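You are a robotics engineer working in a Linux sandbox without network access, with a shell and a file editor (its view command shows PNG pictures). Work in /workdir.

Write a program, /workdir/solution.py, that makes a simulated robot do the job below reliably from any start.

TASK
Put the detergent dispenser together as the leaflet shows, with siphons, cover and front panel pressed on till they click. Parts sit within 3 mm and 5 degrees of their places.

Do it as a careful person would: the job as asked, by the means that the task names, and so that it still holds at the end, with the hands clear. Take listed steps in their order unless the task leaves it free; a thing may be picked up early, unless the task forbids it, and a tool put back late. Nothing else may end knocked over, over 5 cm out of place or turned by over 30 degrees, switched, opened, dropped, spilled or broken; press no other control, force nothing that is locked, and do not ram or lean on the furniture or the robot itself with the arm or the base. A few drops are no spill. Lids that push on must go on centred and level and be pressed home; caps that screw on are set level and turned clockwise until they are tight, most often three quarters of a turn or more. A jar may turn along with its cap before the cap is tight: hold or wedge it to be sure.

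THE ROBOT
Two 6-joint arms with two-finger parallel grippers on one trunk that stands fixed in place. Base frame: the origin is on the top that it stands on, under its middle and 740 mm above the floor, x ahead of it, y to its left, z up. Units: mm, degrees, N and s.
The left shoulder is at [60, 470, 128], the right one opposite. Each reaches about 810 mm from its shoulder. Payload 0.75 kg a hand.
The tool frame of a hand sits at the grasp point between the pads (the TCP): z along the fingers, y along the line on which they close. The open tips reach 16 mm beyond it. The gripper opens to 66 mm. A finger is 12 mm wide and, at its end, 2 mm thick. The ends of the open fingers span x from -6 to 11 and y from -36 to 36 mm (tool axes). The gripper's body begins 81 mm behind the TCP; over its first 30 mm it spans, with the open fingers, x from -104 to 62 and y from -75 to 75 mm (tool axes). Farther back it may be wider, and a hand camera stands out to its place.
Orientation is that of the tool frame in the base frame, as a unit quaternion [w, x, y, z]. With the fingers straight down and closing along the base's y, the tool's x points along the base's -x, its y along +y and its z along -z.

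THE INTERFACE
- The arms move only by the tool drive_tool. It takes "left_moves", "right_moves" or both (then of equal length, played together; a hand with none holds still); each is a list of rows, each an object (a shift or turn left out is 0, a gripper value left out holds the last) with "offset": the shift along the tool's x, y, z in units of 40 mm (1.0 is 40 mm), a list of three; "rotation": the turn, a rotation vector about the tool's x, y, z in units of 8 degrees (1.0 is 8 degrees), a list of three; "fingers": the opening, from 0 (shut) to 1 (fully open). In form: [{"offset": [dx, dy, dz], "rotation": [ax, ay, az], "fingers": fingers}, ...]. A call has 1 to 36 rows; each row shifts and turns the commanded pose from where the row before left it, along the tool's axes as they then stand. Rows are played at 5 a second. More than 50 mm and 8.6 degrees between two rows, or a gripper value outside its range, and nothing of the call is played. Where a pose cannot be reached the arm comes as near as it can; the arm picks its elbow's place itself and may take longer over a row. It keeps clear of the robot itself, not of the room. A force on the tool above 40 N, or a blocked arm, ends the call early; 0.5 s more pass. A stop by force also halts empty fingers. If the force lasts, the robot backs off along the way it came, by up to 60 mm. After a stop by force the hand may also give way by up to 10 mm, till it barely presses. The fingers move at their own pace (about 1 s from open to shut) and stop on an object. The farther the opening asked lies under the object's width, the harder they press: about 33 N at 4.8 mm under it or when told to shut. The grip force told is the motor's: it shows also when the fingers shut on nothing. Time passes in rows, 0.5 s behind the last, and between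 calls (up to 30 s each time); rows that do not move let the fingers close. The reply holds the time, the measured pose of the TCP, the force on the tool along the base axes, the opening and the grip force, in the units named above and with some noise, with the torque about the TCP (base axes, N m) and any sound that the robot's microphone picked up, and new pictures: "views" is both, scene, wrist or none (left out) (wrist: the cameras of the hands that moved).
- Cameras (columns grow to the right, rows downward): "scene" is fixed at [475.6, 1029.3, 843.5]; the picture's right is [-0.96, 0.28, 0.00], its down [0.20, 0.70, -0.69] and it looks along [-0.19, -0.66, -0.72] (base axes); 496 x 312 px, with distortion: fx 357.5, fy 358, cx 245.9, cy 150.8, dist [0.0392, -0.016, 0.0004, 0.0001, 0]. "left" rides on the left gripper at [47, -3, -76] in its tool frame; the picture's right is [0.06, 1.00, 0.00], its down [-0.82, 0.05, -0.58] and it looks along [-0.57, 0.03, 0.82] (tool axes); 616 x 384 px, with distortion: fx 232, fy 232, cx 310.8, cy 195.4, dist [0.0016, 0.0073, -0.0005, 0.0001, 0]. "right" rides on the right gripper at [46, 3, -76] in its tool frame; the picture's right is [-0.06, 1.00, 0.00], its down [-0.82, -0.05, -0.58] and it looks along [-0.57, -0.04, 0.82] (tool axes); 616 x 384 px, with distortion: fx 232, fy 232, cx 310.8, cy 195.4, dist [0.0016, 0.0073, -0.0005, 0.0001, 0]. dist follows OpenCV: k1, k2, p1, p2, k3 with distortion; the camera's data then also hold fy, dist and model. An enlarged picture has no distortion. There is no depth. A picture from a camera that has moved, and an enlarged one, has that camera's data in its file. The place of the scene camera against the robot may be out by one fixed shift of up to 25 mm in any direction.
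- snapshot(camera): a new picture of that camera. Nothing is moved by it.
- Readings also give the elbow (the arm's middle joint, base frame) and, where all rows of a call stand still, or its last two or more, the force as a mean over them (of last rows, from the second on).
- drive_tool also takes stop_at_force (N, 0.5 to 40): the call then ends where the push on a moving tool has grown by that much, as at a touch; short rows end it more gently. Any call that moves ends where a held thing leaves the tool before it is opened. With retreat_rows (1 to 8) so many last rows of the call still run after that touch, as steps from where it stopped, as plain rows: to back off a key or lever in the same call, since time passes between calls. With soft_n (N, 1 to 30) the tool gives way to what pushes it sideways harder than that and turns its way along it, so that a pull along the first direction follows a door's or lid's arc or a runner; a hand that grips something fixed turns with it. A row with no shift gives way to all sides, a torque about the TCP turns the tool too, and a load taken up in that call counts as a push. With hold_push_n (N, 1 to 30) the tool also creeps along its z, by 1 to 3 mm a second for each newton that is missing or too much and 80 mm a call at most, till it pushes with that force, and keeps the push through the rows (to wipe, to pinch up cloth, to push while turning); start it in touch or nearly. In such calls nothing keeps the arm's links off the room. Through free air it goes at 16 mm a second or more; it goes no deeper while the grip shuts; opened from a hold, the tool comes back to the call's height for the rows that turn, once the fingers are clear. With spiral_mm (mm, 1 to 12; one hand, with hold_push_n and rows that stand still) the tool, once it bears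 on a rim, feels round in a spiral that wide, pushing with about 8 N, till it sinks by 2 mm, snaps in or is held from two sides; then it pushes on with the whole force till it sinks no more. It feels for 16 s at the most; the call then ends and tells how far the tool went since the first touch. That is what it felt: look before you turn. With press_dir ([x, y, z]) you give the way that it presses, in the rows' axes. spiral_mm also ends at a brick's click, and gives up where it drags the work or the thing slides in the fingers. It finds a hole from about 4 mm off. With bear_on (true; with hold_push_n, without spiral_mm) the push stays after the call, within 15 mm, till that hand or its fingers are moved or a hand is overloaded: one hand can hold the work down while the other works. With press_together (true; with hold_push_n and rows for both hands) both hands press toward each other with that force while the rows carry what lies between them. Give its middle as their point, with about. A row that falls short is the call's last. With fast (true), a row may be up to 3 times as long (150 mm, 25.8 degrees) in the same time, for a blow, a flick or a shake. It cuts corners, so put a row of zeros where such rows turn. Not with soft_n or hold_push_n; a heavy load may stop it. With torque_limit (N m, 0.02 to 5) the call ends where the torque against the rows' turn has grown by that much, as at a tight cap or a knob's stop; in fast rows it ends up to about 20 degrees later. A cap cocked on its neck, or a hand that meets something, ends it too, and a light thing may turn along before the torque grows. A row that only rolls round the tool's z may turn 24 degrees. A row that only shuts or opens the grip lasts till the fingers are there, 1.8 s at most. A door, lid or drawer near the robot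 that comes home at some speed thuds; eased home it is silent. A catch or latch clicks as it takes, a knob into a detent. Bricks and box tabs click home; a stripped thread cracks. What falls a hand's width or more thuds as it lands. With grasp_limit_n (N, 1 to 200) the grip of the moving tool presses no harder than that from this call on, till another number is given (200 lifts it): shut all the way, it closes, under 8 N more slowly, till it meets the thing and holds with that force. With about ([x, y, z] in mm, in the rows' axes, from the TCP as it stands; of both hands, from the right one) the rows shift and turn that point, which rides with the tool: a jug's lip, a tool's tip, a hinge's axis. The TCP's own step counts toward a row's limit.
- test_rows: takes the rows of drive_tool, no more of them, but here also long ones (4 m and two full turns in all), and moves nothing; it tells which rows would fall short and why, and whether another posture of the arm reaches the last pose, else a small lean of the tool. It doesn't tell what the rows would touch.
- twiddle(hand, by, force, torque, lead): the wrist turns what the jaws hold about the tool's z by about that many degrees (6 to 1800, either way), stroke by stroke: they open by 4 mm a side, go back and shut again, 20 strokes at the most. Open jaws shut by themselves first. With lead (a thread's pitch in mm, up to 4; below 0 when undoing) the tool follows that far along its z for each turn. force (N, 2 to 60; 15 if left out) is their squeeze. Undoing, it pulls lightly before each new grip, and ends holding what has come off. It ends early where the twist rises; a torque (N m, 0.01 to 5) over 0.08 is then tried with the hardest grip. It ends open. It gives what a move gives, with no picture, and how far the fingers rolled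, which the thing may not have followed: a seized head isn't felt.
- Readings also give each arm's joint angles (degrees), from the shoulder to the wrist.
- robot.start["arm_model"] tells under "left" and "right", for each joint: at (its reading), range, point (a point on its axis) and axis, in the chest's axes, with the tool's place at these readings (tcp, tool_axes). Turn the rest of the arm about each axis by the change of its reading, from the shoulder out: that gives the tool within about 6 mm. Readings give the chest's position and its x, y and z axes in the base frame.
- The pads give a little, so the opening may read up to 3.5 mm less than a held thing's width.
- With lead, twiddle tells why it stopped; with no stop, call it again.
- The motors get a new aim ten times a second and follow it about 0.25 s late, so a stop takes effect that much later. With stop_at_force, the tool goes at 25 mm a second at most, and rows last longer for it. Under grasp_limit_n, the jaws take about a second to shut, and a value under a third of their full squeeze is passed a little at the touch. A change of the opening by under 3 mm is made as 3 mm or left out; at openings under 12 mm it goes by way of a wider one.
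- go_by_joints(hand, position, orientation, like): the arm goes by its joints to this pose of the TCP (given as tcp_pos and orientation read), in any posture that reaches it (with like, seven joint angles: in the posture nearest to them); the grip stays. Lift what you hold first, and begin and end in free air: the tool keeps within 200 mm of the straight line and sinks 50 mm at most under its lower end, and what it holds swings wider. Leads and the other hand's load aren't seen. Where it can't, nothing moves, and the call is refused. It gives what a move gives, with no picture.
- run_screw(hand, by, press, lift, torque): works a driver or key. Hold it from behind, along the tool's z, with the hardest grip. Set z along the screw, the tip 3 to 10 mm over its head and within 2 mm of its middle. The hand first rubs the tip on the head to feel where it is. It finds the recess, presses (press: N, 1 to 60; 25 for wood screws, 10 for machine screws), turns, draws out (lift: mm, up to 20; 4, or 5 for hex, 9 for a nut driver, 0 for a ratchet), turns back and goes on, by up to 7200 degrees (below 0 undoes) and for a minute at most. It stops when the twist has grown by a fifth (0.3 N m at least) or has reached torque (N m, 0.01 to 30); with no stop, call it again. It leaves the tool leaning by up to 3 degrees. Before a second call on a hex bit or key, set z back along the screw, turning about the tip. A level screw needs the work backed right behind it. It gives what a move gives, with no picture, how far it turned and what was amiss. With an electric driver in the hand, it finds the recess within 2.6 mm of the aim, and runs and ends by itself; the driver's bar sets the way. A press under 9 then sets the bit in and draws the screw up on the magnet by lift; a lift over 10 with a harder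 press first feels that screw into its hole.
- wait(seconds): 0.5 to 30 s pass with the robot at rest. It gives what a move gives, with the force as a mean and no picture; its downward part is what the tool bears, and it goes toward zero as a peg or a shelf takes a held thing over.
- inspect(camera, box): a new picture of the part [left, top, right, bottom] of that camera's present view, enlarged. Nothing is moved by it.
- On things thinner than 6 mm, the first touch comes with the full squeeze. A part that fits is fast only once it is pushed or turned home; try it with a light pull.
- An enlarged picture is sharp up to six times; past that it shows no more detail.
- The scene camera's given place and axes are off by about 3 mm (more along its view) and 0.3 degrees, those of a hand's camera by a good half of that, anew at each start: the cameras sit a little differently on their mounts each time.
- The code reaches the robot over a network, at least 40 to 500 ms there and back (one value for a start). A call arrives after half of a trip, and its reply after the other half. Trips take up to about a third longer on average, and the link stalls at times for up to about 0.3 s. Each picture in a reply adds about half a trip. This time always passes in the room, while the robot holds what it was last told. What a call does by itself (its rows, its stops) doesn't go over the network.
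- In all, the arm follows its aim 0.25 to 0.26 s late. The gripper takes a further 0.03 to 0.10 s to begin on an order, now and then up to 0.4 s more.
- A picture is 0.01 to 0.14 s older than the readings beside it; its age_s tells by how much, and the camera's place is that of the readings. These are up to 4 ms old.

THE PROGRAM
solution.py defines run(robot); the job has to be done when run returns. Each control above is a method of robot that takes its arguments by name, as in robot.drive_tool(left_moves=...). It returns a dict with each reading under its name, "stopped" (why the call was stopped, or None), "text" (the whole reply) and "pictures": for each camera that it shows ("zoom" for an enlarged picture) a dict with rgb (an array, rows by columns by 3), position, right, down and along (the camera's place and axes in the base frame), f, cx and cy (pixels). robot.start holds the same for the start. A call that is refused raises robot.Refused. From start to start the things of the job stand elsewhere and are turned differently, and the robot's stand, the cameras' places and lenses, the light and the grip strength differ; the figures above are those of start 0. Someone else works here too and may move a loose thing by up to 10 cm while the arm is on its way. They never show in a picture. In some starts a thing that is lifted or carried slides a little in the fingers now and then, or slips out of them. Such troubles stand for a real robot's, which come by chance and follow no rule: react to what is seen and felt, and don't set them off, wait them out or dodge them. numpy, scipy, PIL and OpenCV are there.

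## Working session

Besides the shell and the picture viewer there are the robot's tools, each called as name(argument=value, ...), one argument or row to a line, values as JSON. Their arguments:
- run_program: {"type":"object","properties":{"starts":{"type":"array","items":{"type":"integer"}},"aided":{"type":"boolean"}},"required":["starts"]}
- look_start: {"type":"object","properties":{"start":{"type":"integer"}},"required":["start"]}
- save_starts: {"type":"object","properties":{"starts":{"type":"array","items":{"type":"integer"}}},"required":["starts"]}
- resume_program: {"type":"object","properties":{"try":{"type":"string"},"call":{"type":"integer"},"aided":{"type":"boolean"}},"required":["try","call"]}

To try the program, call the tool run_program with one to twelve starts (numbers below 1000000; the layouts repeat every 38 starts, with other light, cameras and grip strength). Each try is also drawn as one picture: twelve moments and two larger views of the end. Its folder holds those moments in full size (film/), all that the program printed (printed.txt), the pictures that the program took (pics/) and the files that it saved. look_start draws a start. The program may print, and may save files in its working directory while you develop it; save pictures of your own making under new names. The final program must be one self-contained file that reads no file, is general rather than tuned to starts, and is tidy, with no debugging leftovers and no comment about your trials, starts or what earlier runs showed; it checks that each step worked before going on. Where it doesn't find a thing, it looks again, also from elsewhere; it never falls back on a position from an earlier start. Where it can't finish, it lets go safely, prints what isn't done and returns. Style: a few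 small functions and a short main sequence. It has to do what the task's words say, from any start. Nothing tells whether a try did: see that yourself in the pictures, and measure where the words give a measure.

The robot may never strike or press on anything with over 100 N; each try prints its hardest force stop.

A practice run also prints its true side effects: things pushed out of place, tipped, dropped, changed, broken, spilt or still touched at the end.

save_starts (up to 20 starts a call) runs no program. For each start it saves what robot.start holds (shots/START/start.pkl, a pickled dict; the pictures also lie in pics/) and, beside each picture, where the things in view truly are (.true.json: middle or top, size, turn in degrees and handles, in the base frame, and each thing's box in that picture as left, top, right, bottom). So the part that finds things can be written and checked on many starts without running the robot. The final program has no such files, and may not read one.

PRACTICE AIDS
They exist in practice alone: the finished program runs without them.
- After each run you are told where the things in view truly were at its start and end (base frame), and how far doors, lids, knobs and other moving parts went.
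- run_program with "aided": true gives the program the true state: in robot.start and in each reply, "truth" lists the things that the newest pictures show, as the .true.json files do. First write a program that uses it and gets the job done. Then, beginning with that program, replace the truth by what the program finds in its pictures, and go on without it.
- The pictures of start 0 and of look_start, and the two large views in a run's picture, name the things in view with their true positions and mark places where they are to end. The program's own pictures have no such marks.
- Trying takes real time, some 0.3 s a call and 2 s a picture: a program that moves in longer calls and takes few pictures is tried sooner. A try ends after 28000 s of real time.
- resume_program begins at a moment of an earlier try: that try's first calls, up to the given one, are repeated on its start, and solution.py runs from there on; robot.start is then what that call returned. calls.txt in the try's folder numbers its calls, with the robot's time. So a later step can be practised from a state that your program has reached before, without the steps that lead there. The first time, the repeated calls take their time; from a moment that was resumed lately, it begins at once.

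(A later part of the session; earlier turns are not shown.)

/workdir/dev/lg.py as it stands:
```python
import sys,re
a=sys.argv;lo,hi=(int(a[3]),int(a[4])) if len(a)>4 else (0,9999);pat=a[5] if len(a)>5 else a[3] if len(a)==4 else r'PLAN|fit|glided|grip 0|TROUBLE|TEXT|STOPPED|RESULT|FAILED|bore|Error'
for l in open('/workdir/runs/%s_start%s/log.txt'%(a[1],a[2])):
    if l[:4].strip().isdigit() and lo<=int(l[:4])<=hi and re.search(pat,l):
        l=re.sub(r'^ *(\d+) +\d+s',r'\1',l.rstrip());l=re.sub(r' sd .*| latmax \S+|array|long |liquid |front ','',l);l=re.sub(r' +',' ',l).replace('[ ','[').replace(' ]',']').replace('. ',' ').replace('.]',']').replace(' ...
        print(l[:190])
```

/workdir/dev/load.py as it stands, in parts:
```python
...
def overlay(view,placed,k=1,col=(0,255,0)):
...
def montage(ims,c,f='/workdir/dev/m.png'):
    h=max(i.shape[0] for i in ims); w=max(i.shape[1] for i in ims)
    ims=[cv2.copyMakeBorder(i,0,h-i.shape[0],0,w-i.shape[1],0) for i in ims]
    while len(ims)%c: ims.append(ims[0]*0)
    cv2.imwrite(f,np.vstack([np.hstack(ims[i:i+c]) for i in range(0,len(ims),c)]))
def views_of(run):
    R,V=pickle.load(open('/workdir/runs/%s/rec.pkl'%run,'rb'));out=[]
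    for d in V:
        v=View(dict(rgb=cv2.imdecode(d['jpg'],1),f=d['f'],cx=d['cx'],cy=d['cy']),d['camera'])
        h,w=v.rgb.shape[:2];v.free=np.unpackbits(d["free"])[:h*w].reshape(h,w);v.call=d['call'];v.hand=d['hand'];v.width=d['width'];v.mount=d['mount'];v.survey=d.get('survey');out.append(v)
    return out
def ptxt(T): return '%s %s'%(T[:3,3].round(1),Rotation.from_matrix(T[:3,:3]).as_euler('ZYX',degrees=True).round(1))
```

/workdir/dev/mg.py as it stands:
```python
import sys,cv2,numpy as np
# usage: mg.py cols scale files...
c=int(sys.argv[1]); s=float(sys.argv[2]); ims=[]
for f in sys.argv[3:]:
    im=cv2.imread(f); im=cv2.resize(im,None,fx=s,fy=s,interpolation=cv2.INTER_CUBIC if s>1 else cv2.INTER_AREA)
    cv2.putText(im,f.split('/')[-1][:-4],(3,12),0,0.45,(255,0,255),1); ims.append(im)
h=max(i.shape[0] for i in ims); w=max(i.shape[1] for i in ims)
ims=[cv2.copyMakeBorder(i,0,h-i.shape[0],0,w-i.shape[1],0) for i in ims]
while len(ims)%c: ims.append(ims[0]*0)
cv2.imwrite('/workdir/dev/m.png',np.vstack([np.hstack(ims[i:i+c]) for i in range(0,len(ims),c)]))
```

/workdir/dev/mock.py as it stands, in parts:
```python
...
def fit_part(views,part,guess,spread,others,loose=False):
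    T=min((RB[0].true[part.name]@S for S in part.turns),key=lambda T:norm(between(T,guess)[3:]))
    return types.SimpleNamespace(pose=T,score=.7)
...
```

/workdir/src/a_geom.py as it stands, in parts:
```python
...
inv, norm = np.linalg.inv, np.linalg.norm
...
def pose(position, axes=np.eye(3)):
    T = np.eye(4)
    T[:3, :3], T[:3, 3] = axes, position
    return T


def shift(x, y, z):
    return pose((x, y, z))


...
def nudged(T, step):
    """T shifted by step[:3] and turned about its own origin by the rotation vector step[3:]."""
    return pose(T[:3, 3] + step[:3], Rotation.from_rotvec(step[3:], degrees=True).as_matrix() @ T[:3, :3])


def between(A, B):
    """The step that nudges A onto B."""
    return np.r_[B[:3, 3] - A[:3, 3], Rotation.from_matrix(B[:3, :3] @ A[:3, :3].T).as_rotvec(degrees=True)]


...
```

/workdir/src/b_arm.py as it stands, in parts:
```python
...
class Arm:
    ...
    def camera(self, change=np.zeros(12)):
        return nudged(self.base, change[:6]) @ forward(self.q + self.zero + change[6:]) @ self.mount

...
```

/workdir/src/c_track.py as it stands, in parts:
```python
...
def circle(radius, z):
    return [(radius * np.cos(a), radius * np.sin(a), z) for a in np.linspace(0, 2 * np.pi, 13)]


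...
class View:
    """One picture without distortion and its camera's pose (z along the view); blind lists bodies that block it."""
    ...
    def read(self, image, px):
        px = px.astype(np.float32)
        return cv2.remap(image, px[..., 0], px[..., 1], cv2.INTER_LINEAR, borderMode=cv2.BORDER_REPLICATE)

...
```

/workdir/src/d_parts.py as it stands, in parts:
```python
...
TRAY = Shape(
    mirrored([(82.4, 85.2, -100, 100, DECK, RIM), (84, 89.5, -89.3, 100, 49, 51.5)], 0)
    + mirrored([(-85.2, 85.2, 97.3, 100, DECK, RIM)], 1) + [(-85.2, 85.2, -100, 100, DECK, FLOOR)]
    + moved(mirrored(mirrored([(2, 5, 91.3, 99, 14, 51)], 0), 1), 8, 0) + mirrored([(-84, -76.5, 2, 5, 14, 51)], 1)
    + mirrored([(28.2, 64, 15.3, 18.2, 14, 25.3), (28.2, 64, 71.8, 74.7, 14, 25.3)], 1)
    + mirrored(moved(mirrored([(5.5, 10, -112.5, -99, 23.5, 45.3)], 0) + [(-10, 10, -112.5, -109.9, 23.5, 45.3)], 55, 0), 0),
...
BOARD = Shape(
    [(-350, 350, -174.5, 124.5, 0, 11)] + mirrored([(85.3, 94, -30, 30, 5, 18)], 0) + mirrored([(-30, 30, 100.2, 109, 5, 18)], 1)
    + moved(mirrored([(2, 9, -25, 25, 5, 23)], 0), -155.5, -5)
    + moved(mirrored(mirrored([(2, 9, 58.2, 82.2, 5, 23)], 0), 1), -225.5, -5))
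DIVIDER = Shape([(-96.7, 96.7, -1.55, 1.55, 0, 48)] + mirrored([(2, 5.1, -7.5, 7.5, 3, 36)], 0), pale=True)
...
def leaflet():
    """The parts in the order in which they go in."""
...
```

```bash
cd /workdir; python3 dev/lg.py 020 34 | cut -c1-220 | head -90; ls runs/020_start34 | head -80; cat dev/mock.py
```

```text
20 PLAN divider grip 2 [-191 -53.8 38.2] [-143.4 3.4 179.9] to [-176 -120.9 18.9] [0 0 90] False q [-8 17 105 -6 57 91] [-3 4 124 -2 51 -139]
24 fit divider m0.63 n506 [-210.8 -68.4 19.3] [126.7 -0.1 89.2] step [0.1 0.2 0.8 -1.6 2.1 0.1]
24 fit divider m0.61 n502 [-172.4 -39.7 20] [-53.3 0.1 90.9] step [0.1 0.3 -1.4 -1.5 2.1 0.1]
35 glided left 2.8 off [-0.6 0.7 2.8 0.3 0.2 0] w23.8 18.6:4 14.6:4 11.3:4 5.9:3 2.8:3 2.7:8 2.8:1
37 grip 0 -> 8.9
42 fit divider m0.73 n362 [-176 -123.8 44.5] [0.1 -0.5 78.6] step [-1 -0.8 -3.2 -11 -0.1 -0.2]
47 glided left 11.9 off [-0.1 1.8 11.9 0.5 -0.1 -0] w8.9 17.0:3 12.7:4 11.8:12 11.9:3
52 fit divider m0.82 n352 [-175.9 -117.6 19.3] [0.2 -0.1 90] step [0.3 1.4 -3.8 -0.5 0 0.2]
52 PLAN divider grip 17 [-175.7 -159.7 35.9] [-89.6 53 -179.8] to [8 0 15.4] [-90 0 0] True q [28 5 148 -88 49 145] [-60 20 105 36 70 56]
57 fit divider m0.80 n545 [-176 -118.3 18.9] [-0.1 0 89.4] step [-0.2 -0.7 -0.4 -0.7 0.1 -0.3]
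57 fit divider m0.72 n573 [-176.1 -166.3 19.4] [179.9 0 90.7] step [-0.4 -0.7 0.1 -0.7 0.1 -0.3]
66 glided left 0.4 off [-1.5 2.6 4 0.7 -0.1 0.6] w23.8 21.5:3 17.4:4 13.3:3 9.6:4 5.9:6 1.9:7 0.4:8
67 grip 0 -> 8.9
73 fit divider m0.58 n595 [4.4 1.1 70.5] [-89.6 -2 -1] step [-0.3 1.9 -0.1 -0.7 0.3 -0.2]
82 fit divider m0.51 n609 [7.7 1.4 70.3] [-89.4 -0.9 -0.1] step [0.2 1.6 0.7 -0.6 0.1 0.3]
100 STOPPED stopped in row 3 (left hand): the held thing left the tool; the commanded pose is now the measured one
100 TROUBLE the part slipped out of the fingers
169 TROUBLE there is no clear way for the hand
250 RESULT divider False False (([-19.1, -14.4, 42]), 132.0, 89, [9.0, 75.0])
calls.txt
film
film.png
log.txt
pics
printed.txt
rec.pkl
solution.py
v0002_locate_0.jpg
v0016_search_0.jpg
v0016_search_1.jpg
v0016_search_2.jpg
v0016_search_3.jpg
v0020_locate_0.jpg
v0024_fit_0.jpg
v0042_fit_0.jpg
v0052_fit_0.jpg
v0057_fit_0.jpg
v0073_fit_0.jpg
v0073_fit_1.jpg
v0082_fit_0.jpg
v0082_fit_1.jpg
v0250_search_0.jpg
v0250_search_1.jpg
v0250_search_10.jpg
v0250_search_11.jpg
v0250_search_12.jpg
v0250_search_13.jpg
v0250_search_14.jpg
v0250_search_15.jpg
v0250_search_16.jpg
v0250_search_17.jpg
v0250_search_18.jpg
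v0250_search_19.jpg
v0250_search_2.jpg
v0250_search_20.jpg
v0250_search_21.jpg
v0250_search_22.jpg
v0250_search_23.jpg
v0250_search_24.jpg
v0250_search_25.jpg
v0250_search_26.jpg
v0250_search_27.jpg
v0250_search_28.jpg
v0250_search_29.jpg
v0250_search_3.jpg
v0250_search_30.jpg
v0250_search_31.jpg
v0250_search_32.jpg
v0250_search_33.jpg
v0250_search_34.jpg
v0250_search_35.jpg
v0250_search_36.jpg
v0250_search_37.jpg
v0250_search_38.jpg
v0250_search_39.jpg
v0250_search_4.jpg
v0250_search_40.jpg
v0250_search_41.jpg
v0250_search_5.jpg
v0250_search_6.jpg
v0250_search_7.jpg
v0250_search_8.jpg
v0250_search_9.jpg
import sys,glob,pickle,json,time,traceback,types
exec(''.join(open(f).read() for f in sorted(glob.glob('/workdir/src/[a-z]_*.py'))))
np.set_printoptions(precision=1,suppress=True,linewidth=170)
def ptxt(T): return '%s %s'%(T[:3,3].round(),Rotation.from_matrix(T[:3,:3]).as_euler('ZYX',degrees=True).round())
def layout(n):
    tr={}
    for f in glob.glob('/workdir/shots/%d/pics/*.true.json'%n):
        d=json.load(open(f))
        for t in (d if isinstance(d,list) else d.get('things',d.get('truth',[]))): tr[t['name']]=t
    b=tr['grey work board'];W=shift(0,-25,0)@inv(shift(*b['centre'][:2],0)@turn('z',b['yaw']));out={}
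    for p in leaflet():
        t=tr.get({'cover':'insert cover'}.get(p.name,p.name))
        if t is None: out[p.name]=shift(296,-5,DECK) if p.name=='cover' else shift(151,-115,DECK);continue
        T=shift(*apply(W,t['centre']))@turn('z',t['yaw']-b['yaw'])@turn('x',t['tilt'])@shift(*-p.middle)
        out[p.name]=T if t['tilt'] else p.resting(T)
    return W,out
class Mock:
    class Refused(Exception): pass
    def __init__(s,n):
        s.start=pickle.load(open('/workdir/shots/%d/start.pkl'%n,'rb'));s.W,s.true=layout(n);s.r=dict(s.start);s.T={};s.held=None;s.n=0
        for h in('left','right'):
            w,x,y,z=s.start[h+'_orientation'];s.T[h]=pose(s.start[h+'_tcp_pos'],Rotation.from_quat([x,y,z,w]).as_matrix())
    def drive_tool(s,**k):
        (h,rows),=k.items();h=h[:-6];s.n+=1;s.r['text']='';s.r['stopped']=None
        assert 0<len(rows)<=36
        for r in rows:
            o,a=np.array(r.get('offset',[0,0,0]))*40,np.array(r.get('rotation',[0,0,0]))*8
            assert norm(o)<=50 and norm(a)<=8.6,(o,a)
            s.T[h]=s.T[h]@nudged(np.eye(4),np.r_[o,a])
            if 'fingers' in r:
                w=r['fingers']*66;tool=s.W@s.T[h]
                if w>0: s.held=None
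                else:
                    for p in WK[0].parts:
                        G=s.true[p.name]@p.grips;d=norm(G[:,:3,3]-tool[:3,3],axis=1)+10*norm(G[:,:3,1]-tool[:3,1],axis=1)
                        if d.min()<9: s.held=(p,inv(tool)@s.true[p.name]);w=p.widths[d.argmin()]-1
                s.r[h+'_gripper_width']=w
        if s.held and h=='left':
            p=s.held[0];T=s.W@s.T[h]@s.held[1];near=norm(p.miss(T)[:2])<4 and norm(p.miss(T)[3:])<6
            low=p.miss(T)[2] if near else apply(T,p.shape.hull)[:,2].min()-DECK
            s.true[p.name]=shift(0,0,max(0,-low))@T
            if near and low<0 and p.push: s.r['text']='snap'
        elif h=='left':
            for p in WK[0].parts:
                m=p.miss(s.true[p.name])
                if norm(m[:2])<4 and p.drop: s.true[p.name]=shift(0,0,-m[2])@s.true[p.name]
        x,y,z,w=Rotation.from_matrix(s.T[h][:3,:3]).as_quat();s.r[h+'_orientation']=[w,x,y,z];s.r[h+'_tcp_pos']=s.T[h][:3,3]
        s.r[h+'_ft_force']=[0,0,0]
        return dict(s.r)
    def inspect(s,camera,box): return {'pictures':{'zoom':s.start['pictures'][camera]}}
WK=[None];RB=[None];LOGS=[]
def ft(s): WK[0]=s;s.arm.base=RB[0].W@s.arm.base
Sight.find_tray=ft;Sight.locate=lambda *a,**k:True
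PLAY=PLAY*0
def fit_part(views,part,guess,spread,others,loose=False):
    T=min((RB[0].true[part.name]@S for S in part.turns),key=lambda T:norm(between(T,guess)[3:]))
    return types.SimpleNamespace(pose=T,score=.7)
def recognise(parts,views,newest):
    for p in parts:
        if p.pose is None: p.pose,p.sure=RB[0].true[p.name],p.shape.tube is None
    return []
def bore_contrast(v,p,z): return .05 if z else .3
_plan=Terrain.plan
def plan(s,arm,p):
    r=_plan(s,arm,p);LOGS.append(p.name[0]+p.name.split()[-1][0]+str(r[0])+'*'*int(r[2]));return r
Terrain.plan=plan
if __name__=='__main__':
  for n in (map(int,sys.argv[1:]) if len(sys.argv)>1 else range(38)):
    RB[0]=Mock(n);LOGS.clear();t=time.time();print(n,end=' ')
    try: run(RB[0])
    except Exception: print(traceback.format_exc()[-700:])
    print('   ',' '.join(LOGS),RB[0].n,'calls %.0fs'%(time.time()-t),flush=True)
```

```bash
cd /workdir; sed -n 78,104p runs/020_start34/calls.txt | cut -c1-200; python3 dev/mg.py 2 1 runs/020_start34/v0082_fit_0.jpg runs/020_start34/v0082_fit_1.jpg runs/020_start34/v0250_search_0.jpg runs/020_start34/v0250_search_1.jpg; python3 - <<'E'
import pickle,numpy as np
np.set_printoptions(precision=1,suppress=True,linewidth=200)
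REC,V=pickle.load(open('/workdir/runs/020_start34/rec.pkl','rb'))
for m in REC:
    if m[0]=='move' and 80<=m[1]<=102: print(m[1],m[6][:3,3],m[5],m[7])
E
```

```text
78 225.7 s drive_tool
79 227.2 s drive_tool
80 228.7 s drive_tool
81 229.1 s inspect
82 229.8 s inspect
83 232.0 s drive_tool
84 233.5 s drive_tool
85 235.1 s drive_tool
86 236.6 s drive_tool
87 238.1 s drive_tool
88 239.6 s drive_tool
89 241.2 s drive_tool
90 242.7 s drive_tool
91 244.2 s drive_tool
92 245.8 s drive_tool
93 247.3 s drive_tool
94 248.8 s drive_tool
95 250.3 s drive_tool
96 251.9 s drive_tool
97 253.4 s drive_tool
98 255.1 s drive_tool
99 256.7 s drive_tool
100 258.7 s drive_tool
101 260.5 s drive_tool
102 263.4 s drive_tool
103 265.7 s drive_tool
104 273.1 s drive_tool
80 [ 26.4  -2.3 105.6] [ 1.   3.5 -3.4] 8.9
83 [ 25.7  -3.1 105.9] [ 2.  10.5 -1.2] 8.9
84 [ 26.5  -3.3 105.6] [ 2.1 10.1 -1.2] 8.9
85 [ 27.2  -2.8 107.2] [ 2.6  8.9 -2.1] 8.9
86 [ 25.1  -3.6 106.9] [-0.1 -1.9  1.5] 8.9
87 [ 25.6  -3.8 106.2] [-1.3 -2.4  1.6] 8.9
88 [ 26.6  -3.6 106.3] [-0.8 -2.6  0.5] 8.9
89 [ 25.8  -3.9 103.1] [0.5 2.5 4.1] 8.9
90 [ 26.3  -3.2 100.2] [-0.3  2.3  6.2] 9.1
91 [26.2 -3.1 98.5] [0.6 3.6 7. ] 9.1
92 [25.7 -3.7 97.7] [-0.3 -1.1  5.7] 9.1
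93 [25.8 -3.4 95.5] [-0.4  0.2  6.7] 9.4
94 [26.6 -3.3 93. ] [-0.2  1.7  6.1] 9.4
95 [26.8 -2.4 89. ] [0.4 2.9 6.8] 9.8
96 [26.7 -2.5 85.5] [0.8 3.4 6.5] 10.3
97 [27.3 -3.4 79.6] [1.3 2.3 5.8] 10.6
98 [27.  -3.8 75. ] [0.7 2.4 5.5] 8.4
99 [26.6 -3.9 72.6] [0.7 2.9 6.3] 8.4
102 [ 56.   -7.7 104.7] [-1.  -0.8 -5.5] 13.9
```

View /workdir/dev/m.png

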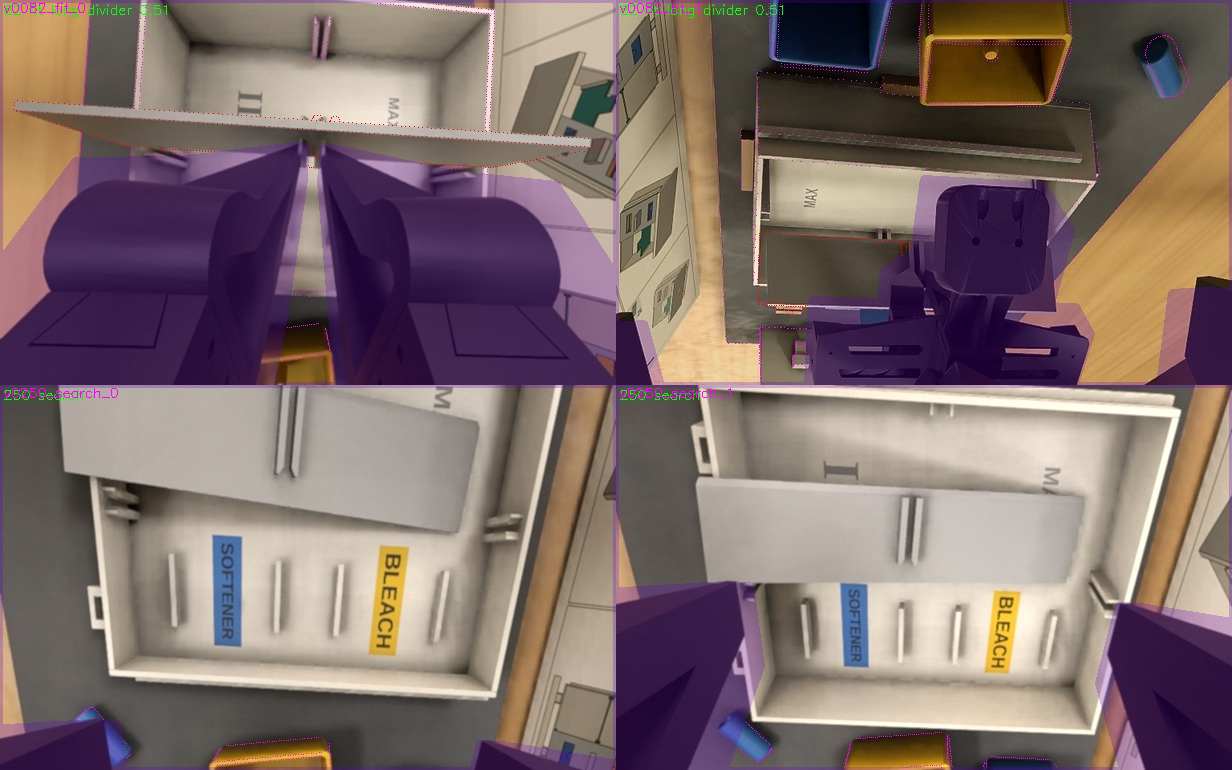

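```bash
cd /workdir; for s in 20 31 39; do echo == $s; python3 dev/lg.py 020 $s 0 9999 'RESULT|TROUBLE' | cut -c1-150; done; grep locate runs/020_start34/log.txt | head -14; cat dev/load.py dev/t20.py dev/lg.py
```

```text
== 20
107 RESULT divider True [-1.21 0.3 -0.18 -0.11 1.41 0.19] False (([7.8, 1.2, 39]), -45.0, 0, [15.0, 63.0])
152 RESULT baffle True [0.71 0.78 -0.15 0.12 -0.23 0.41] False (([-36.8, 1.9, 42]), 45.0, 0, [15.0, 69.0])
201 RESULT bleach insert True [-1.06 0.28 0.17 -0.41 0.13 -0.4] False (([45.3, 45.7, 35]), -136.0, 0, [15.0, 55.0])
204 TROUBLE the softener insert isn't where it was expected
274 RESULT softener insert True [-0.18 1.13 -0.05 -0.14 0.05 -0.13] False (([46 , -42.7, 35]), 45.0, 0, [15.0, 55.0])
333 RESULT bleach siphon True [0.67 0.29 0.67 -0.42 -0.65 -0] True (([46 , 46.4, 37]), -112.0, 0, [19.0, 54.0])
384 RESULT softener siphon True [0.3 -0.31 0.6 -0.79 -0.59 -0] True (([46 , -42.7, 37]), -61.0, 0, [19.0, 54.0])
427 RESULT cover True [-0.28 -0.27 0.64 0.07 0.01 -0.08] True (([46 , 1.2, 71]), -135.0, 0, [58.0, 83.0])
508 RESULT panel True [-0.55 -0.43 -0.14 -0.16 -0.03 -0.01] True (([0 , -114.1, 48]), -135.0, 0, [12.0, 84.0])
== 31
77 RESULT divider True [0.31 0.29 -0.35 0.07 0.13 -0.1] False (([8.5, 0.5, 39]), -45.0, 0, [15.0, 63.0])
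118 RESULT baffle True [0.57 0.76 0.04 0.65 -0.02 0.26] False (([-36.8, 0.5, 42]), 45.0, 1, [15.0, 69.0])
165 RESULT bleach insert True [-0.35 -0.96 0.12 -0.4 0.77 -0.46] False (([46., 45., 35]), 45.0, 0, [15.0, 55.0])
213 RESULT softener insert True [0.04 -1.26 -0.04 -0.43 0.46 -0.31] False (([46 , -45.5, 35]), 45.0, 0, [15.0, 55.0])
342 RESULT bleach siphon True [0.37 1.66 0.57 -0.39 -0.73 0] True (([46 , 46.4, 37]), -171.0, 0, [19.0, 54.0])
459 RESULT softener siphon True [0.46 -0.14 0.32 -0.71 -0.55 0] True (([46.7, -43.4, 37]), 139.0, 0, [19.0, 54.0])
471 TROUBLE the part slipped out of the fingers
582 RESULT cover True [-0.23 -0.46 0.82 0.18 0.04 0.02] True (([46 , 1.2, 71]), -135.0, 0, [58.0, 83.0])
665 RESULT panel True [-0.7 -0.24 -0.21 0.2 0.04 -0.14] True (([0 , -114.1, 48]), -135.0, 0, [12.0, 84.0])
== 39
73 RESULT divider True [-0.2 -0.01 -1.06 -0.06 0.07 1.07] False (([8.5, 0.5, 39]), -45.0, 0, [15.0, 63.0])
208 TROUBLE the baffle isn't where it was expected
   2   4s locate l  m0.55 n538 [12.2  6.9  2.1 -0.9  1.9 -0.5]
   5  14s locate l  m0.58 n490 [ 0.9 -0.6  0.1  0.  -0.   0. ]
   8  21s locate l  m0.63 n631 [ 0.2 -1.1 -1.4  0.1 -0.  -0.1]
  11  44s locate l  m0.65 n669 [ 3.2 -0.6  0.6 -0.4  0.3  0.1]
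  15  54s locate l  m0.60 n573 [-1.3  0.2  0.3  0.  -0.2  0. ]
  20  77s locate r  m0.61 n462 [-4.6 -8.9  2.3 -1.6  2.1  0.7]
  23  88s locate l  m0.54 n643 [ 0.7  1.4 -0.6 -0.2  0.  -0.1]
  41 126s locate l  m0.75 n237 [ 0.4 -1.  -0.5 -0.4 -0.3  0.2]
  51 145s locate l  m0.65 n494 [ 1.1 -1.6 -0.1  0.5  0.5  0.1]
  56 162s locate l  m0.54 n668 [-3.   1.3  0.6  0.2  0.1 -0.4]
  72 207s locate l  m0.72 n565 [-0.7  2.6 -0.9 -0.5 -0.1  0.1]
  73 208s locate r  m0.64 n786 [ 1.7  1.6 -0.9 -0.2  0.1  0.3]
  81 219s locate l  m0.70 n495 [-0.3  0.4  0.1 -0.  -0.1  0.1]
  82 220s locate r  m0.64 n782 [ 0.   0.1 -0.1 -0.   0.   0. ]
import sys,pickle,glob,json,time
exec(''.join(open(f).read() for f in sorted(glob.glob('/workdir/src/[a-y]_*.py'))))
np.set_printoptions(precision=2,suppress=True,linewidth=170)
def cam_of(pic): 
    R=np.c_[pic['right'],pic['down'],pic['along']];u,_,v=np.linalg.svd(R);return pose(pic['position'],u@v)
def overlay(view,placed,k=1,col=(0,255,0)):
    im=cv2.resize(view.rgb[...,::-1],None,fx=k,fy=k,interpolation=cv2.INTER_CUBIC).copy()
    fr=cv2.resize(view.free,None,fx=k,fy=k,interpolation=cv2.INTER_NEAREST)
    im[(fr==0)]=(im[fr==0]*0.7+np.array([60,0,30])).astype(np.uint8)
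    for i,(s,T) in enumerate(placed):
        p,t,b=view.visible_edges(s,T,placed[:i]+placed[i+1:],5000)
        for u in (view.project(p)+0.5)*k-0.5:
            x,y=int(round(u[0])),int(round(u[1]))
            if 0<=y<im.shape[0] and 0<=x<im.shape[1]: im[y,x]=[(0,0,255),(255,0,255),(0,200,0),(255,120,0)][i%4]
    return im
def montage(ims,c,f='/workdir/dev/m.png'):
    h=max(i.shape[0] for i in ims); w=max(i.shape[1] for i in ims)
    ims=[cv2.copyMakeBorder(i,0,h-i.shape[0],0,w-i.shape[1],0) for i in ims]
    while len(ims)%c: ims.append(ims[0]*0)
    cv2.imwrite(f,np.vstack([np.hstack(ims[i:i+c]) for i in range(0,len(ims),c)]))
def views_of(run):
    R,V=pickle.load(open('/workdir/runs/%s/rec.pkl'%run,'rb'));out=[]
    for d in V:
        v=View(dict(rgb=cv2.imdecode(d['jpg'],1),f=d['f'],cx=d['cx'],cy=d['cy']),d['camera'])
        h,w=v.rgb.shape[:2];v.free=np.unpackbits(d["free"])[:h*w].reshape(h,w);v.call=d['call'];v.hand=d['hand'];v.width=d['width'];v.mount=d['mount'];v.survey=d.get('survey');out.append(v)
    return out
def ptxt(T): return '%s %s'%(T[:3,3].round(1),Rotation.from_matrix(T[:3,:3]).as_euler('ZYX',degrees=True).round(1))
exec(open('/workdir/dev/load.py').read())
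V={v.call:v for v in views_of('020_start39')};P=leaflet();b=P[1];ims=[]
T0=pose((-37.2,-0.5,68),Rotation.from_euler('ZYX',[-179.8,2.5,.3],degrees=True).as_matrix())
for name,fixed in(('tray+board',[(TRAY,np.eye(4)),(BOARD,np.eye(4))]),('+div',[(TRAY,np.eye(4)),(BOARD,np.eye(4)),(DIVIDER,P[0].goal)])):
  for c in (94,95):
    v=V[c];cam=v.camera
    f=Fit([v],[(s,inv(cam)@T) for s,T in fixed],cam,np.array([3,3,3,1,1,1.]),[(BAFFLE,T0)]+[(DIVIDER,P[0].goal)]*(len(fixed)==2),200)
    v.camera=cam@inv(f.pose)@cam;print(name,c,'m%.2f n%d'%(f.match,f.seen),between(cam,v.camera).round(2),f.doubt.round(2))
  for vs in ([94],[95],[94,95]):
    f=fit_part([V[c] for c in vs],b,T0,np.array([3,2,3,1.5,4,1.5]),fixed);print('   ',vs,'m%.2f n%d'%(f.match,f.seen),ptxt(f.pose),f.doubt.round(2))
for c,(x,y) in((94,(320,70)),(95,(280,260))):
    im=overlay(V[c],[(BAFFLE,f.pose)]+fixed,4);ims.append(im[max(0,y*4-280):y*4+280,x*4-280:x*4+280])
montage(ims,2)
import sys,re
a=sys.argv;lo,hi=(int(a[3]),int(a[4])) if len(a)>4 else (0,9999);pat=a[5] if len(a)>5 else a[3] if len(a)==4 else r'PLAN|fit|glided|grip 0|TROUBLE|TEXT|STOPPED|RESULT|FAILED|bore|Error'
for l in open('/workdir/runs/%s_start%s/log.txt'%(a[1],a[2])):
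    if l[:4].strip().isdigit() and lo<=int(l[:4])<=hi and re.search(pat,l):
        l=re.sub(r'^ *(\d+) +\d+s',r'\1',l.rstrip());l=re.sub(r' sd .*| latmax \S+|array|long |liquid |front ','',l);l=re.sub(r' +',' ',l).replace('[ ','[').replace(' ]',']').replace('. ',' ').replace('.]',']').replace('-0 ','0 ')
        print(l[:190])
```

```bash
cd /workdir; cat > dev/t21.py <<'E'
exec(open('/workdir/dev/load.py').read())
V={v.call:v for v in views_of('020_start34')};P=leaflet();d=P[0];ims=[]
E=lambda p,a:pose(p,Rotation.from_euler('ZYX',a,degrees=True).as_matrix())
fixed=[(TRAY,np.eye(4)),(BOARD,np.eye(4))]
for cs,T0 in(((72,73),E((4.4,1.1,70.5),[-89.6,-2,-1])),((81,82),E((7.7,1.4,70.3),[-89.4,-0.9,-0.1]))):
  for vs in (cs[:1],cs[1:],cs):
    f=fit_part([V[c] for c in vs],d,T0,np.array([3,2,3,1.5,4,1.5]),fixed);print('   ',vs,'m%.2f n%d'%(f.match,f.seen),ptxt(f.pose),f.doubt.round(2))
print(V[81].f,V[82].f,V[81].camera[:3,3],V[82].camera[:3,3])
for c,(x,y) in((81,(90,130)),(81,(520,160)),(82,(190,260)),(82,(290,250))):
    im=overlay(V[c],[(DIVIDER,T0)]+fixed,4);ims.append(im[max(0,y*4-220):y*4+220,x*4-360:x*4+360])
montage(ims,2)
E
python3 dev/t21.py
```

```text
    (72,) m0.57 n418 [ 4.5  1.1 70.5] [-89.6  -2.   -1. ] [0.08 0.26 0.24 0.2  0.17 0.07]
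    (73,) m0.61 n145 [ 3.   1.2 69.3] [-88.7  -1.9  -1.7] [2.33 0.26 1.17 0.62 1.07 1.2 ]
    (72, 73) m0.58 n594 [ 4.4  1.1 70.5] [-89.6  -2.   -1. ] [0.07 0.14 0.15 0.12 0.15 0.05]
    (81,) m0.54 n414 [ 7.5 -0.5 68.7] [-89.4  -0.9   0.3] [0.08 0.28 0.21 0.2  0.18 0.07]
    (82,) m0.52 n209 [10.7  5.  71.1] [-88.9  -0.2  -1.6] [1.72 0.18 0.84 0.52 0.98 1.06]
    (81, 82) m0.51 n609 [ 7.7  1.4 70.4] [-89.4  -0.9  -0.1] [0.08 0.16 0.15 0.13 0.16 0.05]
236.7 812.4 [ 32.99  -4.85 195.45] [497.65 111.09 326.16]
```

View /workdir/dev/m.png

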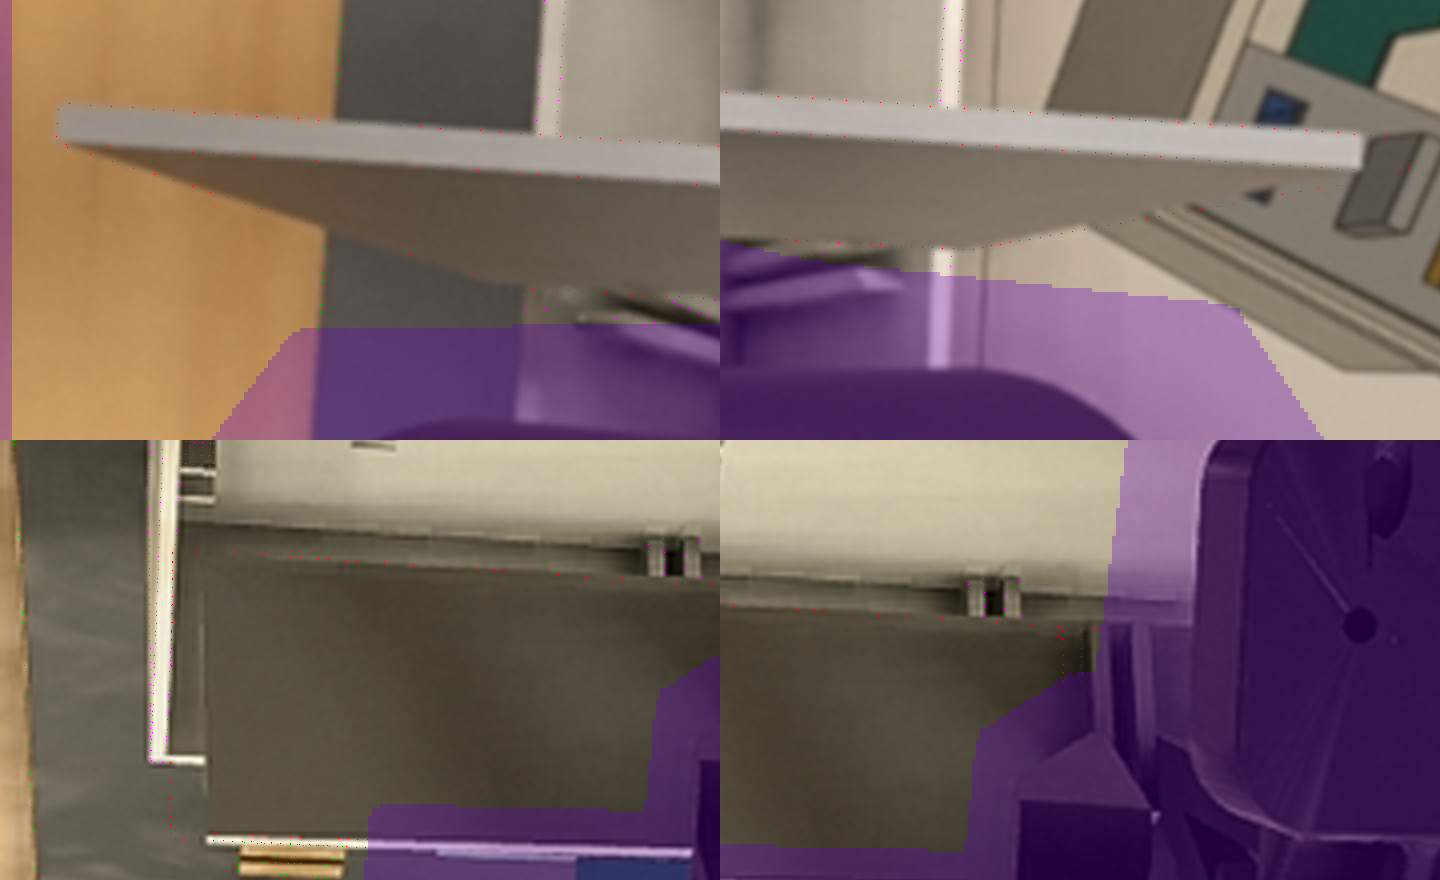

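```bash
cd /workdir; python3 - <<'E'
s=open('dev/load.py').read()
s=s.replace("if 0<=y<im.shape[0] and 0<=x<im.shape[1]: im[y,x]=[(0,0,255),(255,0,255),(0,200,0),(255,120,0)][i%4]","cv2.circle(im,(x,y),1 if k>2 else 0,[(0,0,255),(255,0,255),(0,200,0),(255,120,0)][i%4],-1)")
s+="E=lambda p,a:pose(p,Rotation.from_euler('ZYX',a,degrees=True).as_matrix())\n"
open('dev/load.py','w').write(s)
E
cat > dev/t21.py <<'E'
exec(open('/workdir/dev/load.py').read())
V={v.call:v for v in views_of('020_start34')};P=leaflet();d=P[0];ims=[]
fixed=[(TRAY,np.eye(4)),(BOARD,np.eye(4))]
T0=E((7.7,1.4,70.3),[-89.4,-0.9,-0.1])
for y in (-7,-6,-5,-4,-3,-2,-1,0,1):
  for vs in ((81,),(82,),(81,82)):
    f=fit_part([V[c] for c in vs],d,shift(0,y,0)@T0,np.array([1,.5,1,1,1,.5]),fixed);print('%2d'%y,vs,'m%.2f n%d'%(f.match,f.seen),ptxt(f.pose),end=' | ')
  print()
T0=f.pose
im=overlay(V[81],[(DIVIDER,T0)]+fixed,3)[200:600];ims.append(im)
montage(ims,1)
E
python3 dev/t21.py
```

```text
-7 (81,) m0.54 n419 [ 7.5 -4.2 69.1] [-90.1   1.2   0.2] | -7 (82,) m0.56 n174 [ 7.5 -3.7 69.4] [-89.2  -0.   -0.3] | -7 (81, 82) m0.53 n589 [ 7.5 -3.2 69. ] [-89.9   0.6   0.2] | 
-6 (81,) m0.56 n415 [ 7.5 -2.9 68.6] [-90.    0.8   0.3] | -6 (82,) m0.55 n174 [ 7.7 -3.6 69.4] [-89.2   0.   -0.3] | -6 (81, 82) m0.53 n588 [ 7.5 -3.1 69. ] [-89.9   0.6   0.2] | 
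-5 (81,) m0.56 n413 [ 7.5 -2.7 68.6] [-89.9   0.7   0.3] | -5 (82,) m0.54 n174 [ 7.8 -3.4 69.5] [-89.3   0.1  -0.3] | -5 (81, 82) m0.53 n588 [ 7.5 -3.  69. ] [-89.9   0.6   0.2] | 
-4 (81,) m0.56 n414 [ 7.5 -2.5 68.6] [-89.9   0.5   0.3] | -4 (82,) m0.53 n173 [ 8.  -3.3 69.6] [-89.4   0.1  -0.3] | -4 (81, 82) m0.53 n587 [ 7.5 -2.9 69. ] [-89.9   0.6   0.2] | 
-3 (81,) m0.55 n414 [ 7.5 -1.6 68.7] [-89.7  -0.1   0.3] | -3 (82,) m0.52 n174 [ 8.1 -3.1 69.6] [-89.4   0.2  -0.4] | -3 (81, 82) m0.53 n588 [ 7.5 -2.7 68.8] [-89.9   0.7   0.2] | 
-2 (81,) m0.54 n415 [ 7.5 -0.3 69.3] [-89.5  -0.5   0.1] | -2 (82,) m0.49 n191 [ 8.2  1.3 69.9] [-89.2  -0.3  -0.2] | -2 (81, 82) m0.50 n612 [ 7.7  1.2 70.3] [-89.4  -0.8  -0.1] | 
-1 (81,) m0.54 n413 [ 7.6  0.1 69.6] [-89.5  -0.6   0.1] | -1 (82,) m0.49 n191 [ 8.1  1.4 70.1] [-89.1  -0.5  -0.2] | -1 (81, 82) m0.50 n612 [ 7.7  1.3 70.3] [-89.4  -0.8  -0.1] | 
 0 (81,) m0.53 n420 [ 7.6  1.3 70.1] [-89.4  -1.1  -0.1] |  0 (82,) m0.48 n192 [ 8.2  1.5 70.1] [-89.1  -0.6  -0.1] |  0 (81, 82) m0.51 n609 [ 7.7  1.4 70.4] [-89.4  -0.9  -0.1] | 
 1 (81,) m0.53 n416 [ 7.7  2.4 70.4] [-89.2  -1.6  -0.1] |  1 (82,) m0.48 n192 [ 8.1  1.6 70.2] [-89.1  -0.7  -0.1] |  1 (81, 82) m0.50 n609 [ 7.7  1.5 70.4] [-89.4  -0.9  -0.1] | 
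```

View /workdir/dev/m.png

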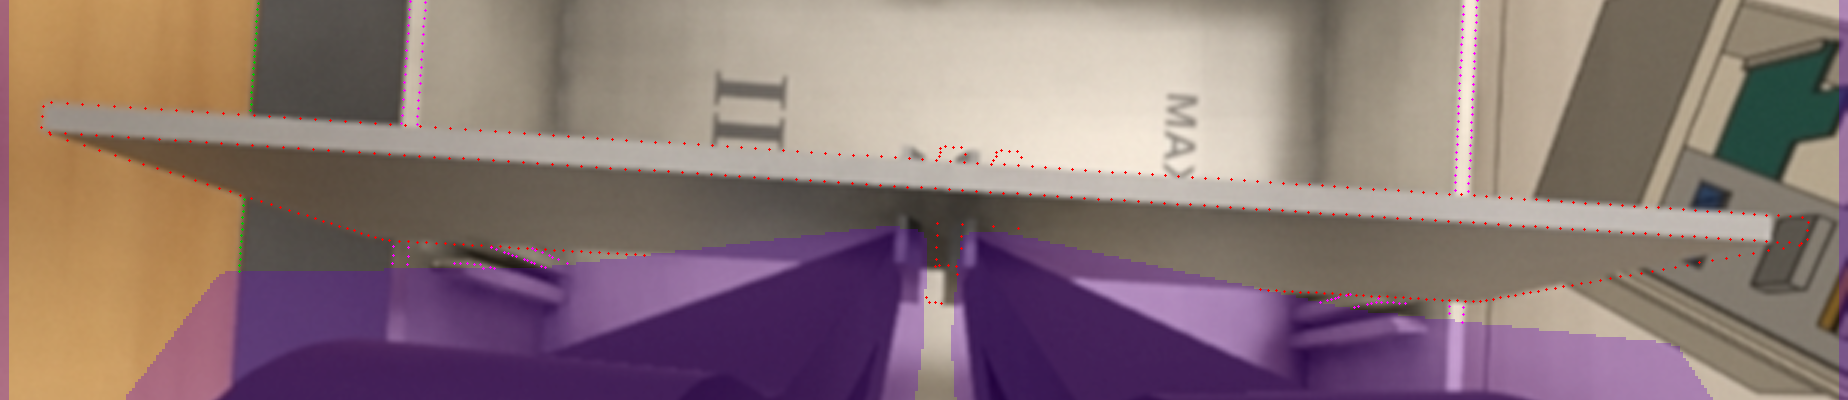

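```bash
cd /workdir; cat > dev/bench0.py <<'E'
# builds dev/bench.pkl: at-tray measurements of runs 020_*
exec(open('/workdir/dev/load.py').read())
import re
cases=[]
for run in ('020_start20','020_start31','020_start34','020_start39'):
    V=views_of(run);P={p.name:p for p in leaflet()};done=[]
    for l in open('runs/%s/log.txt'%run):
        m=re.match(r' *(\d+) +\d+s +RESULT (.*?) True',l)
        if m: done.append(m.group(2))
        m=re.match(r' *(\d+) +\d+s +fit (.*?) m(\S+) n\d+ \[(.*?)\] \[(.*?)\]',l)
        if not m: continue
        c=int(m.group(1));T=E([float(x) for x in m.group(4).split()],[float(x) for x in m.group(5).split()])
        r=[v for v in V if v.call==c and v.hand=='right']
        if not r or any(k[0]==run and k[1]==c for k in cases) or(run[-2:]=='39' and c>100): continue
        lv=[v for v in V if v.call<c and v.hand=='left'][-1]
        cases.append((run,c,m.group(2),T,[lv,r[0]],list(done)))
pickle.dump([(a,b,c,d,[dict(rgb=v.rgb,f=v.f,cx=v.centre[0],cy=v.centre[1],camera=v.camera,free=v.free,mount=v.mount,width=v.width) for v in e],f) for a,b,c,d,e,f in cases],open('dev/bench.pkl','wb'))
print(len(cases))
E
python3 dev/bench0.py
cat > dev/bench.py <<'E'
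import os
os.environ['OMP_NUM_THREADS']=os.environ['OPENBLAS_NUM_THREADS']='1'
exec(open('/workdir/dev/load.py').read())
cv2.setNumThreads(1)
for a in sys.argv[2:]: exec(a)
from multiprocessing import Pool
C=pickle.load(open('/workdir/dev/bench.pkl','rb'));P={p.name:p for p in leaflet()}
def one(k):
    run,c,name,T,vs,done=C[k];views=[]
    for d in vs:
        v=View(d,d['camera']);v.free=d['free'];views.append(v)
    part=P[name];others=[(TRAY,np.eye(4)),(BOARD,np.eye(4))]+[(P[n].shape,P[n].goal) for n in done]
    rng=np.random.default_rng(k);out=[];sp=np.array([2.5,2.5,2.5,2,2,2.]);M=shift(*part.middle)
    for i in range(6):
        f=fit_part(views,part,nudged(T@M,rng.normal(size=6)*sp*.8)@inv(M),sp,others);out.append(np.r_[between(T,f.pose),f.match])
    out=np.array(out)
    if part.shape.tube: out[:,5]=0
    best=out[out[:,6].argmax()];return out,best
if __name__=='__main__':
    t=time.time();R=Pool(4).map(one,range(len(C)));by={}
    for (run,c,name,T,vs,done),(out,best) in zip(C,R):
        dev=out[:,:6]-np.median(out[:,:6],0);by.setdefault(name.split()[-1],[]).append(dev)
        if sys.argv[1] in name: print(run[-2:],c,name[-8:],'med',ptxt(nudged(T,np.median(out[:,:6],0))),'m%.2f'%best[6],'range',np.ptp(out[:,:6],axis=0).round(1))
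    for n,d in by.items():
        d=np.abs(np.vstack(d));print('%-8s'%n,'rms',np.sqrt((d**2).mean(0)),'bad %.2f'%(d[:,:2].max(1)>.7).mean())
    print('%.0fs'%(time.time()-t))
E
nproc; python3 dev/bench.py divider
```

```text
56
2
20 74  divider med [ 7.3 -1.1 68.4] [-90.   -1.4   0.8] m0.60 range [0.  0.  0.  0.  0.1 0. ]
20 80  divider med [ 7.4  0.3 69.3] [-89.9  -0.1  -0.6] m0.55 range [0.1 0.8 3.7 2.6 0.6 0.1]
20 107  divider med [ 6.5  0.3 15.4] [-89.6  -0.1  -2.3] m0.79 range [0.3 0.3 0.3 0.4 1.3 1.2]
31 47  divider med [ 5.3  3.8 68.9] [89.8 -3.8  1.1] m0.59 range [0. 0. 0. 0. 0. 0.]
31 54  divider med [ 7.5  0.4 70.6] [90.1 -0.1  0.1] m0.58 range [0. 0. 0. 0. 0. 0.]
31 77  divider med [ 8.3  0.3 15. ] [89.9 -0.1  0.1] m0.75 range [0.9 6.6 0.  0.1 1.1 0. ]
34 73  divider med [ 4.4  1.1 70.5] [-89.6  -2.   -1. ] m0.58 range [0. 0. 0. 0. 0. 0.]
34 82  divider med [ 7.6  1.4 70.3] [-89.4  -0.9  -0.1] m0.53 range [1.2 7.7 6.5 1.8 1.1 0.6]
39 53  divider med [11.4 -0.4 69.5] [-90.1   0.2  12.2] m0.61 range [0.8 3.1 0.4 1.2 0.8 2.5]
39 57  divider med [ 6.5  0.1 70.6] [-89.8  -0.2   0.6] m0.65 range [0.4 3.3 2.9 0.6 2.  2.2]
39 73  divider med [ 9.9  0.1 25.1] [-89.6  -3.7  -1. ] m0.39 range [5.2 9.8 5.4 4.3 4.5 6.8]
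divider  rms [0.69 1.58 1.17 0.6  0.56 0.93] bad 0.21
baffle   rms [1.25 1.04 1.7  0.89 0.93 0.27] bad 0.27
insert   rms [0.51 0.04 0.08 0.05 0.13 0.06] bad 0.01
siphon   rms [0.77 1.02 0.53 0.46 0.76 0.  ] bad 0.08
cover    rms [0. 0. 0. 0. 0. 0.] bad 0.00
panel    rms [0.96 0.77 0.51 0.59 0.04 0.02] bad 0.03
11s
```

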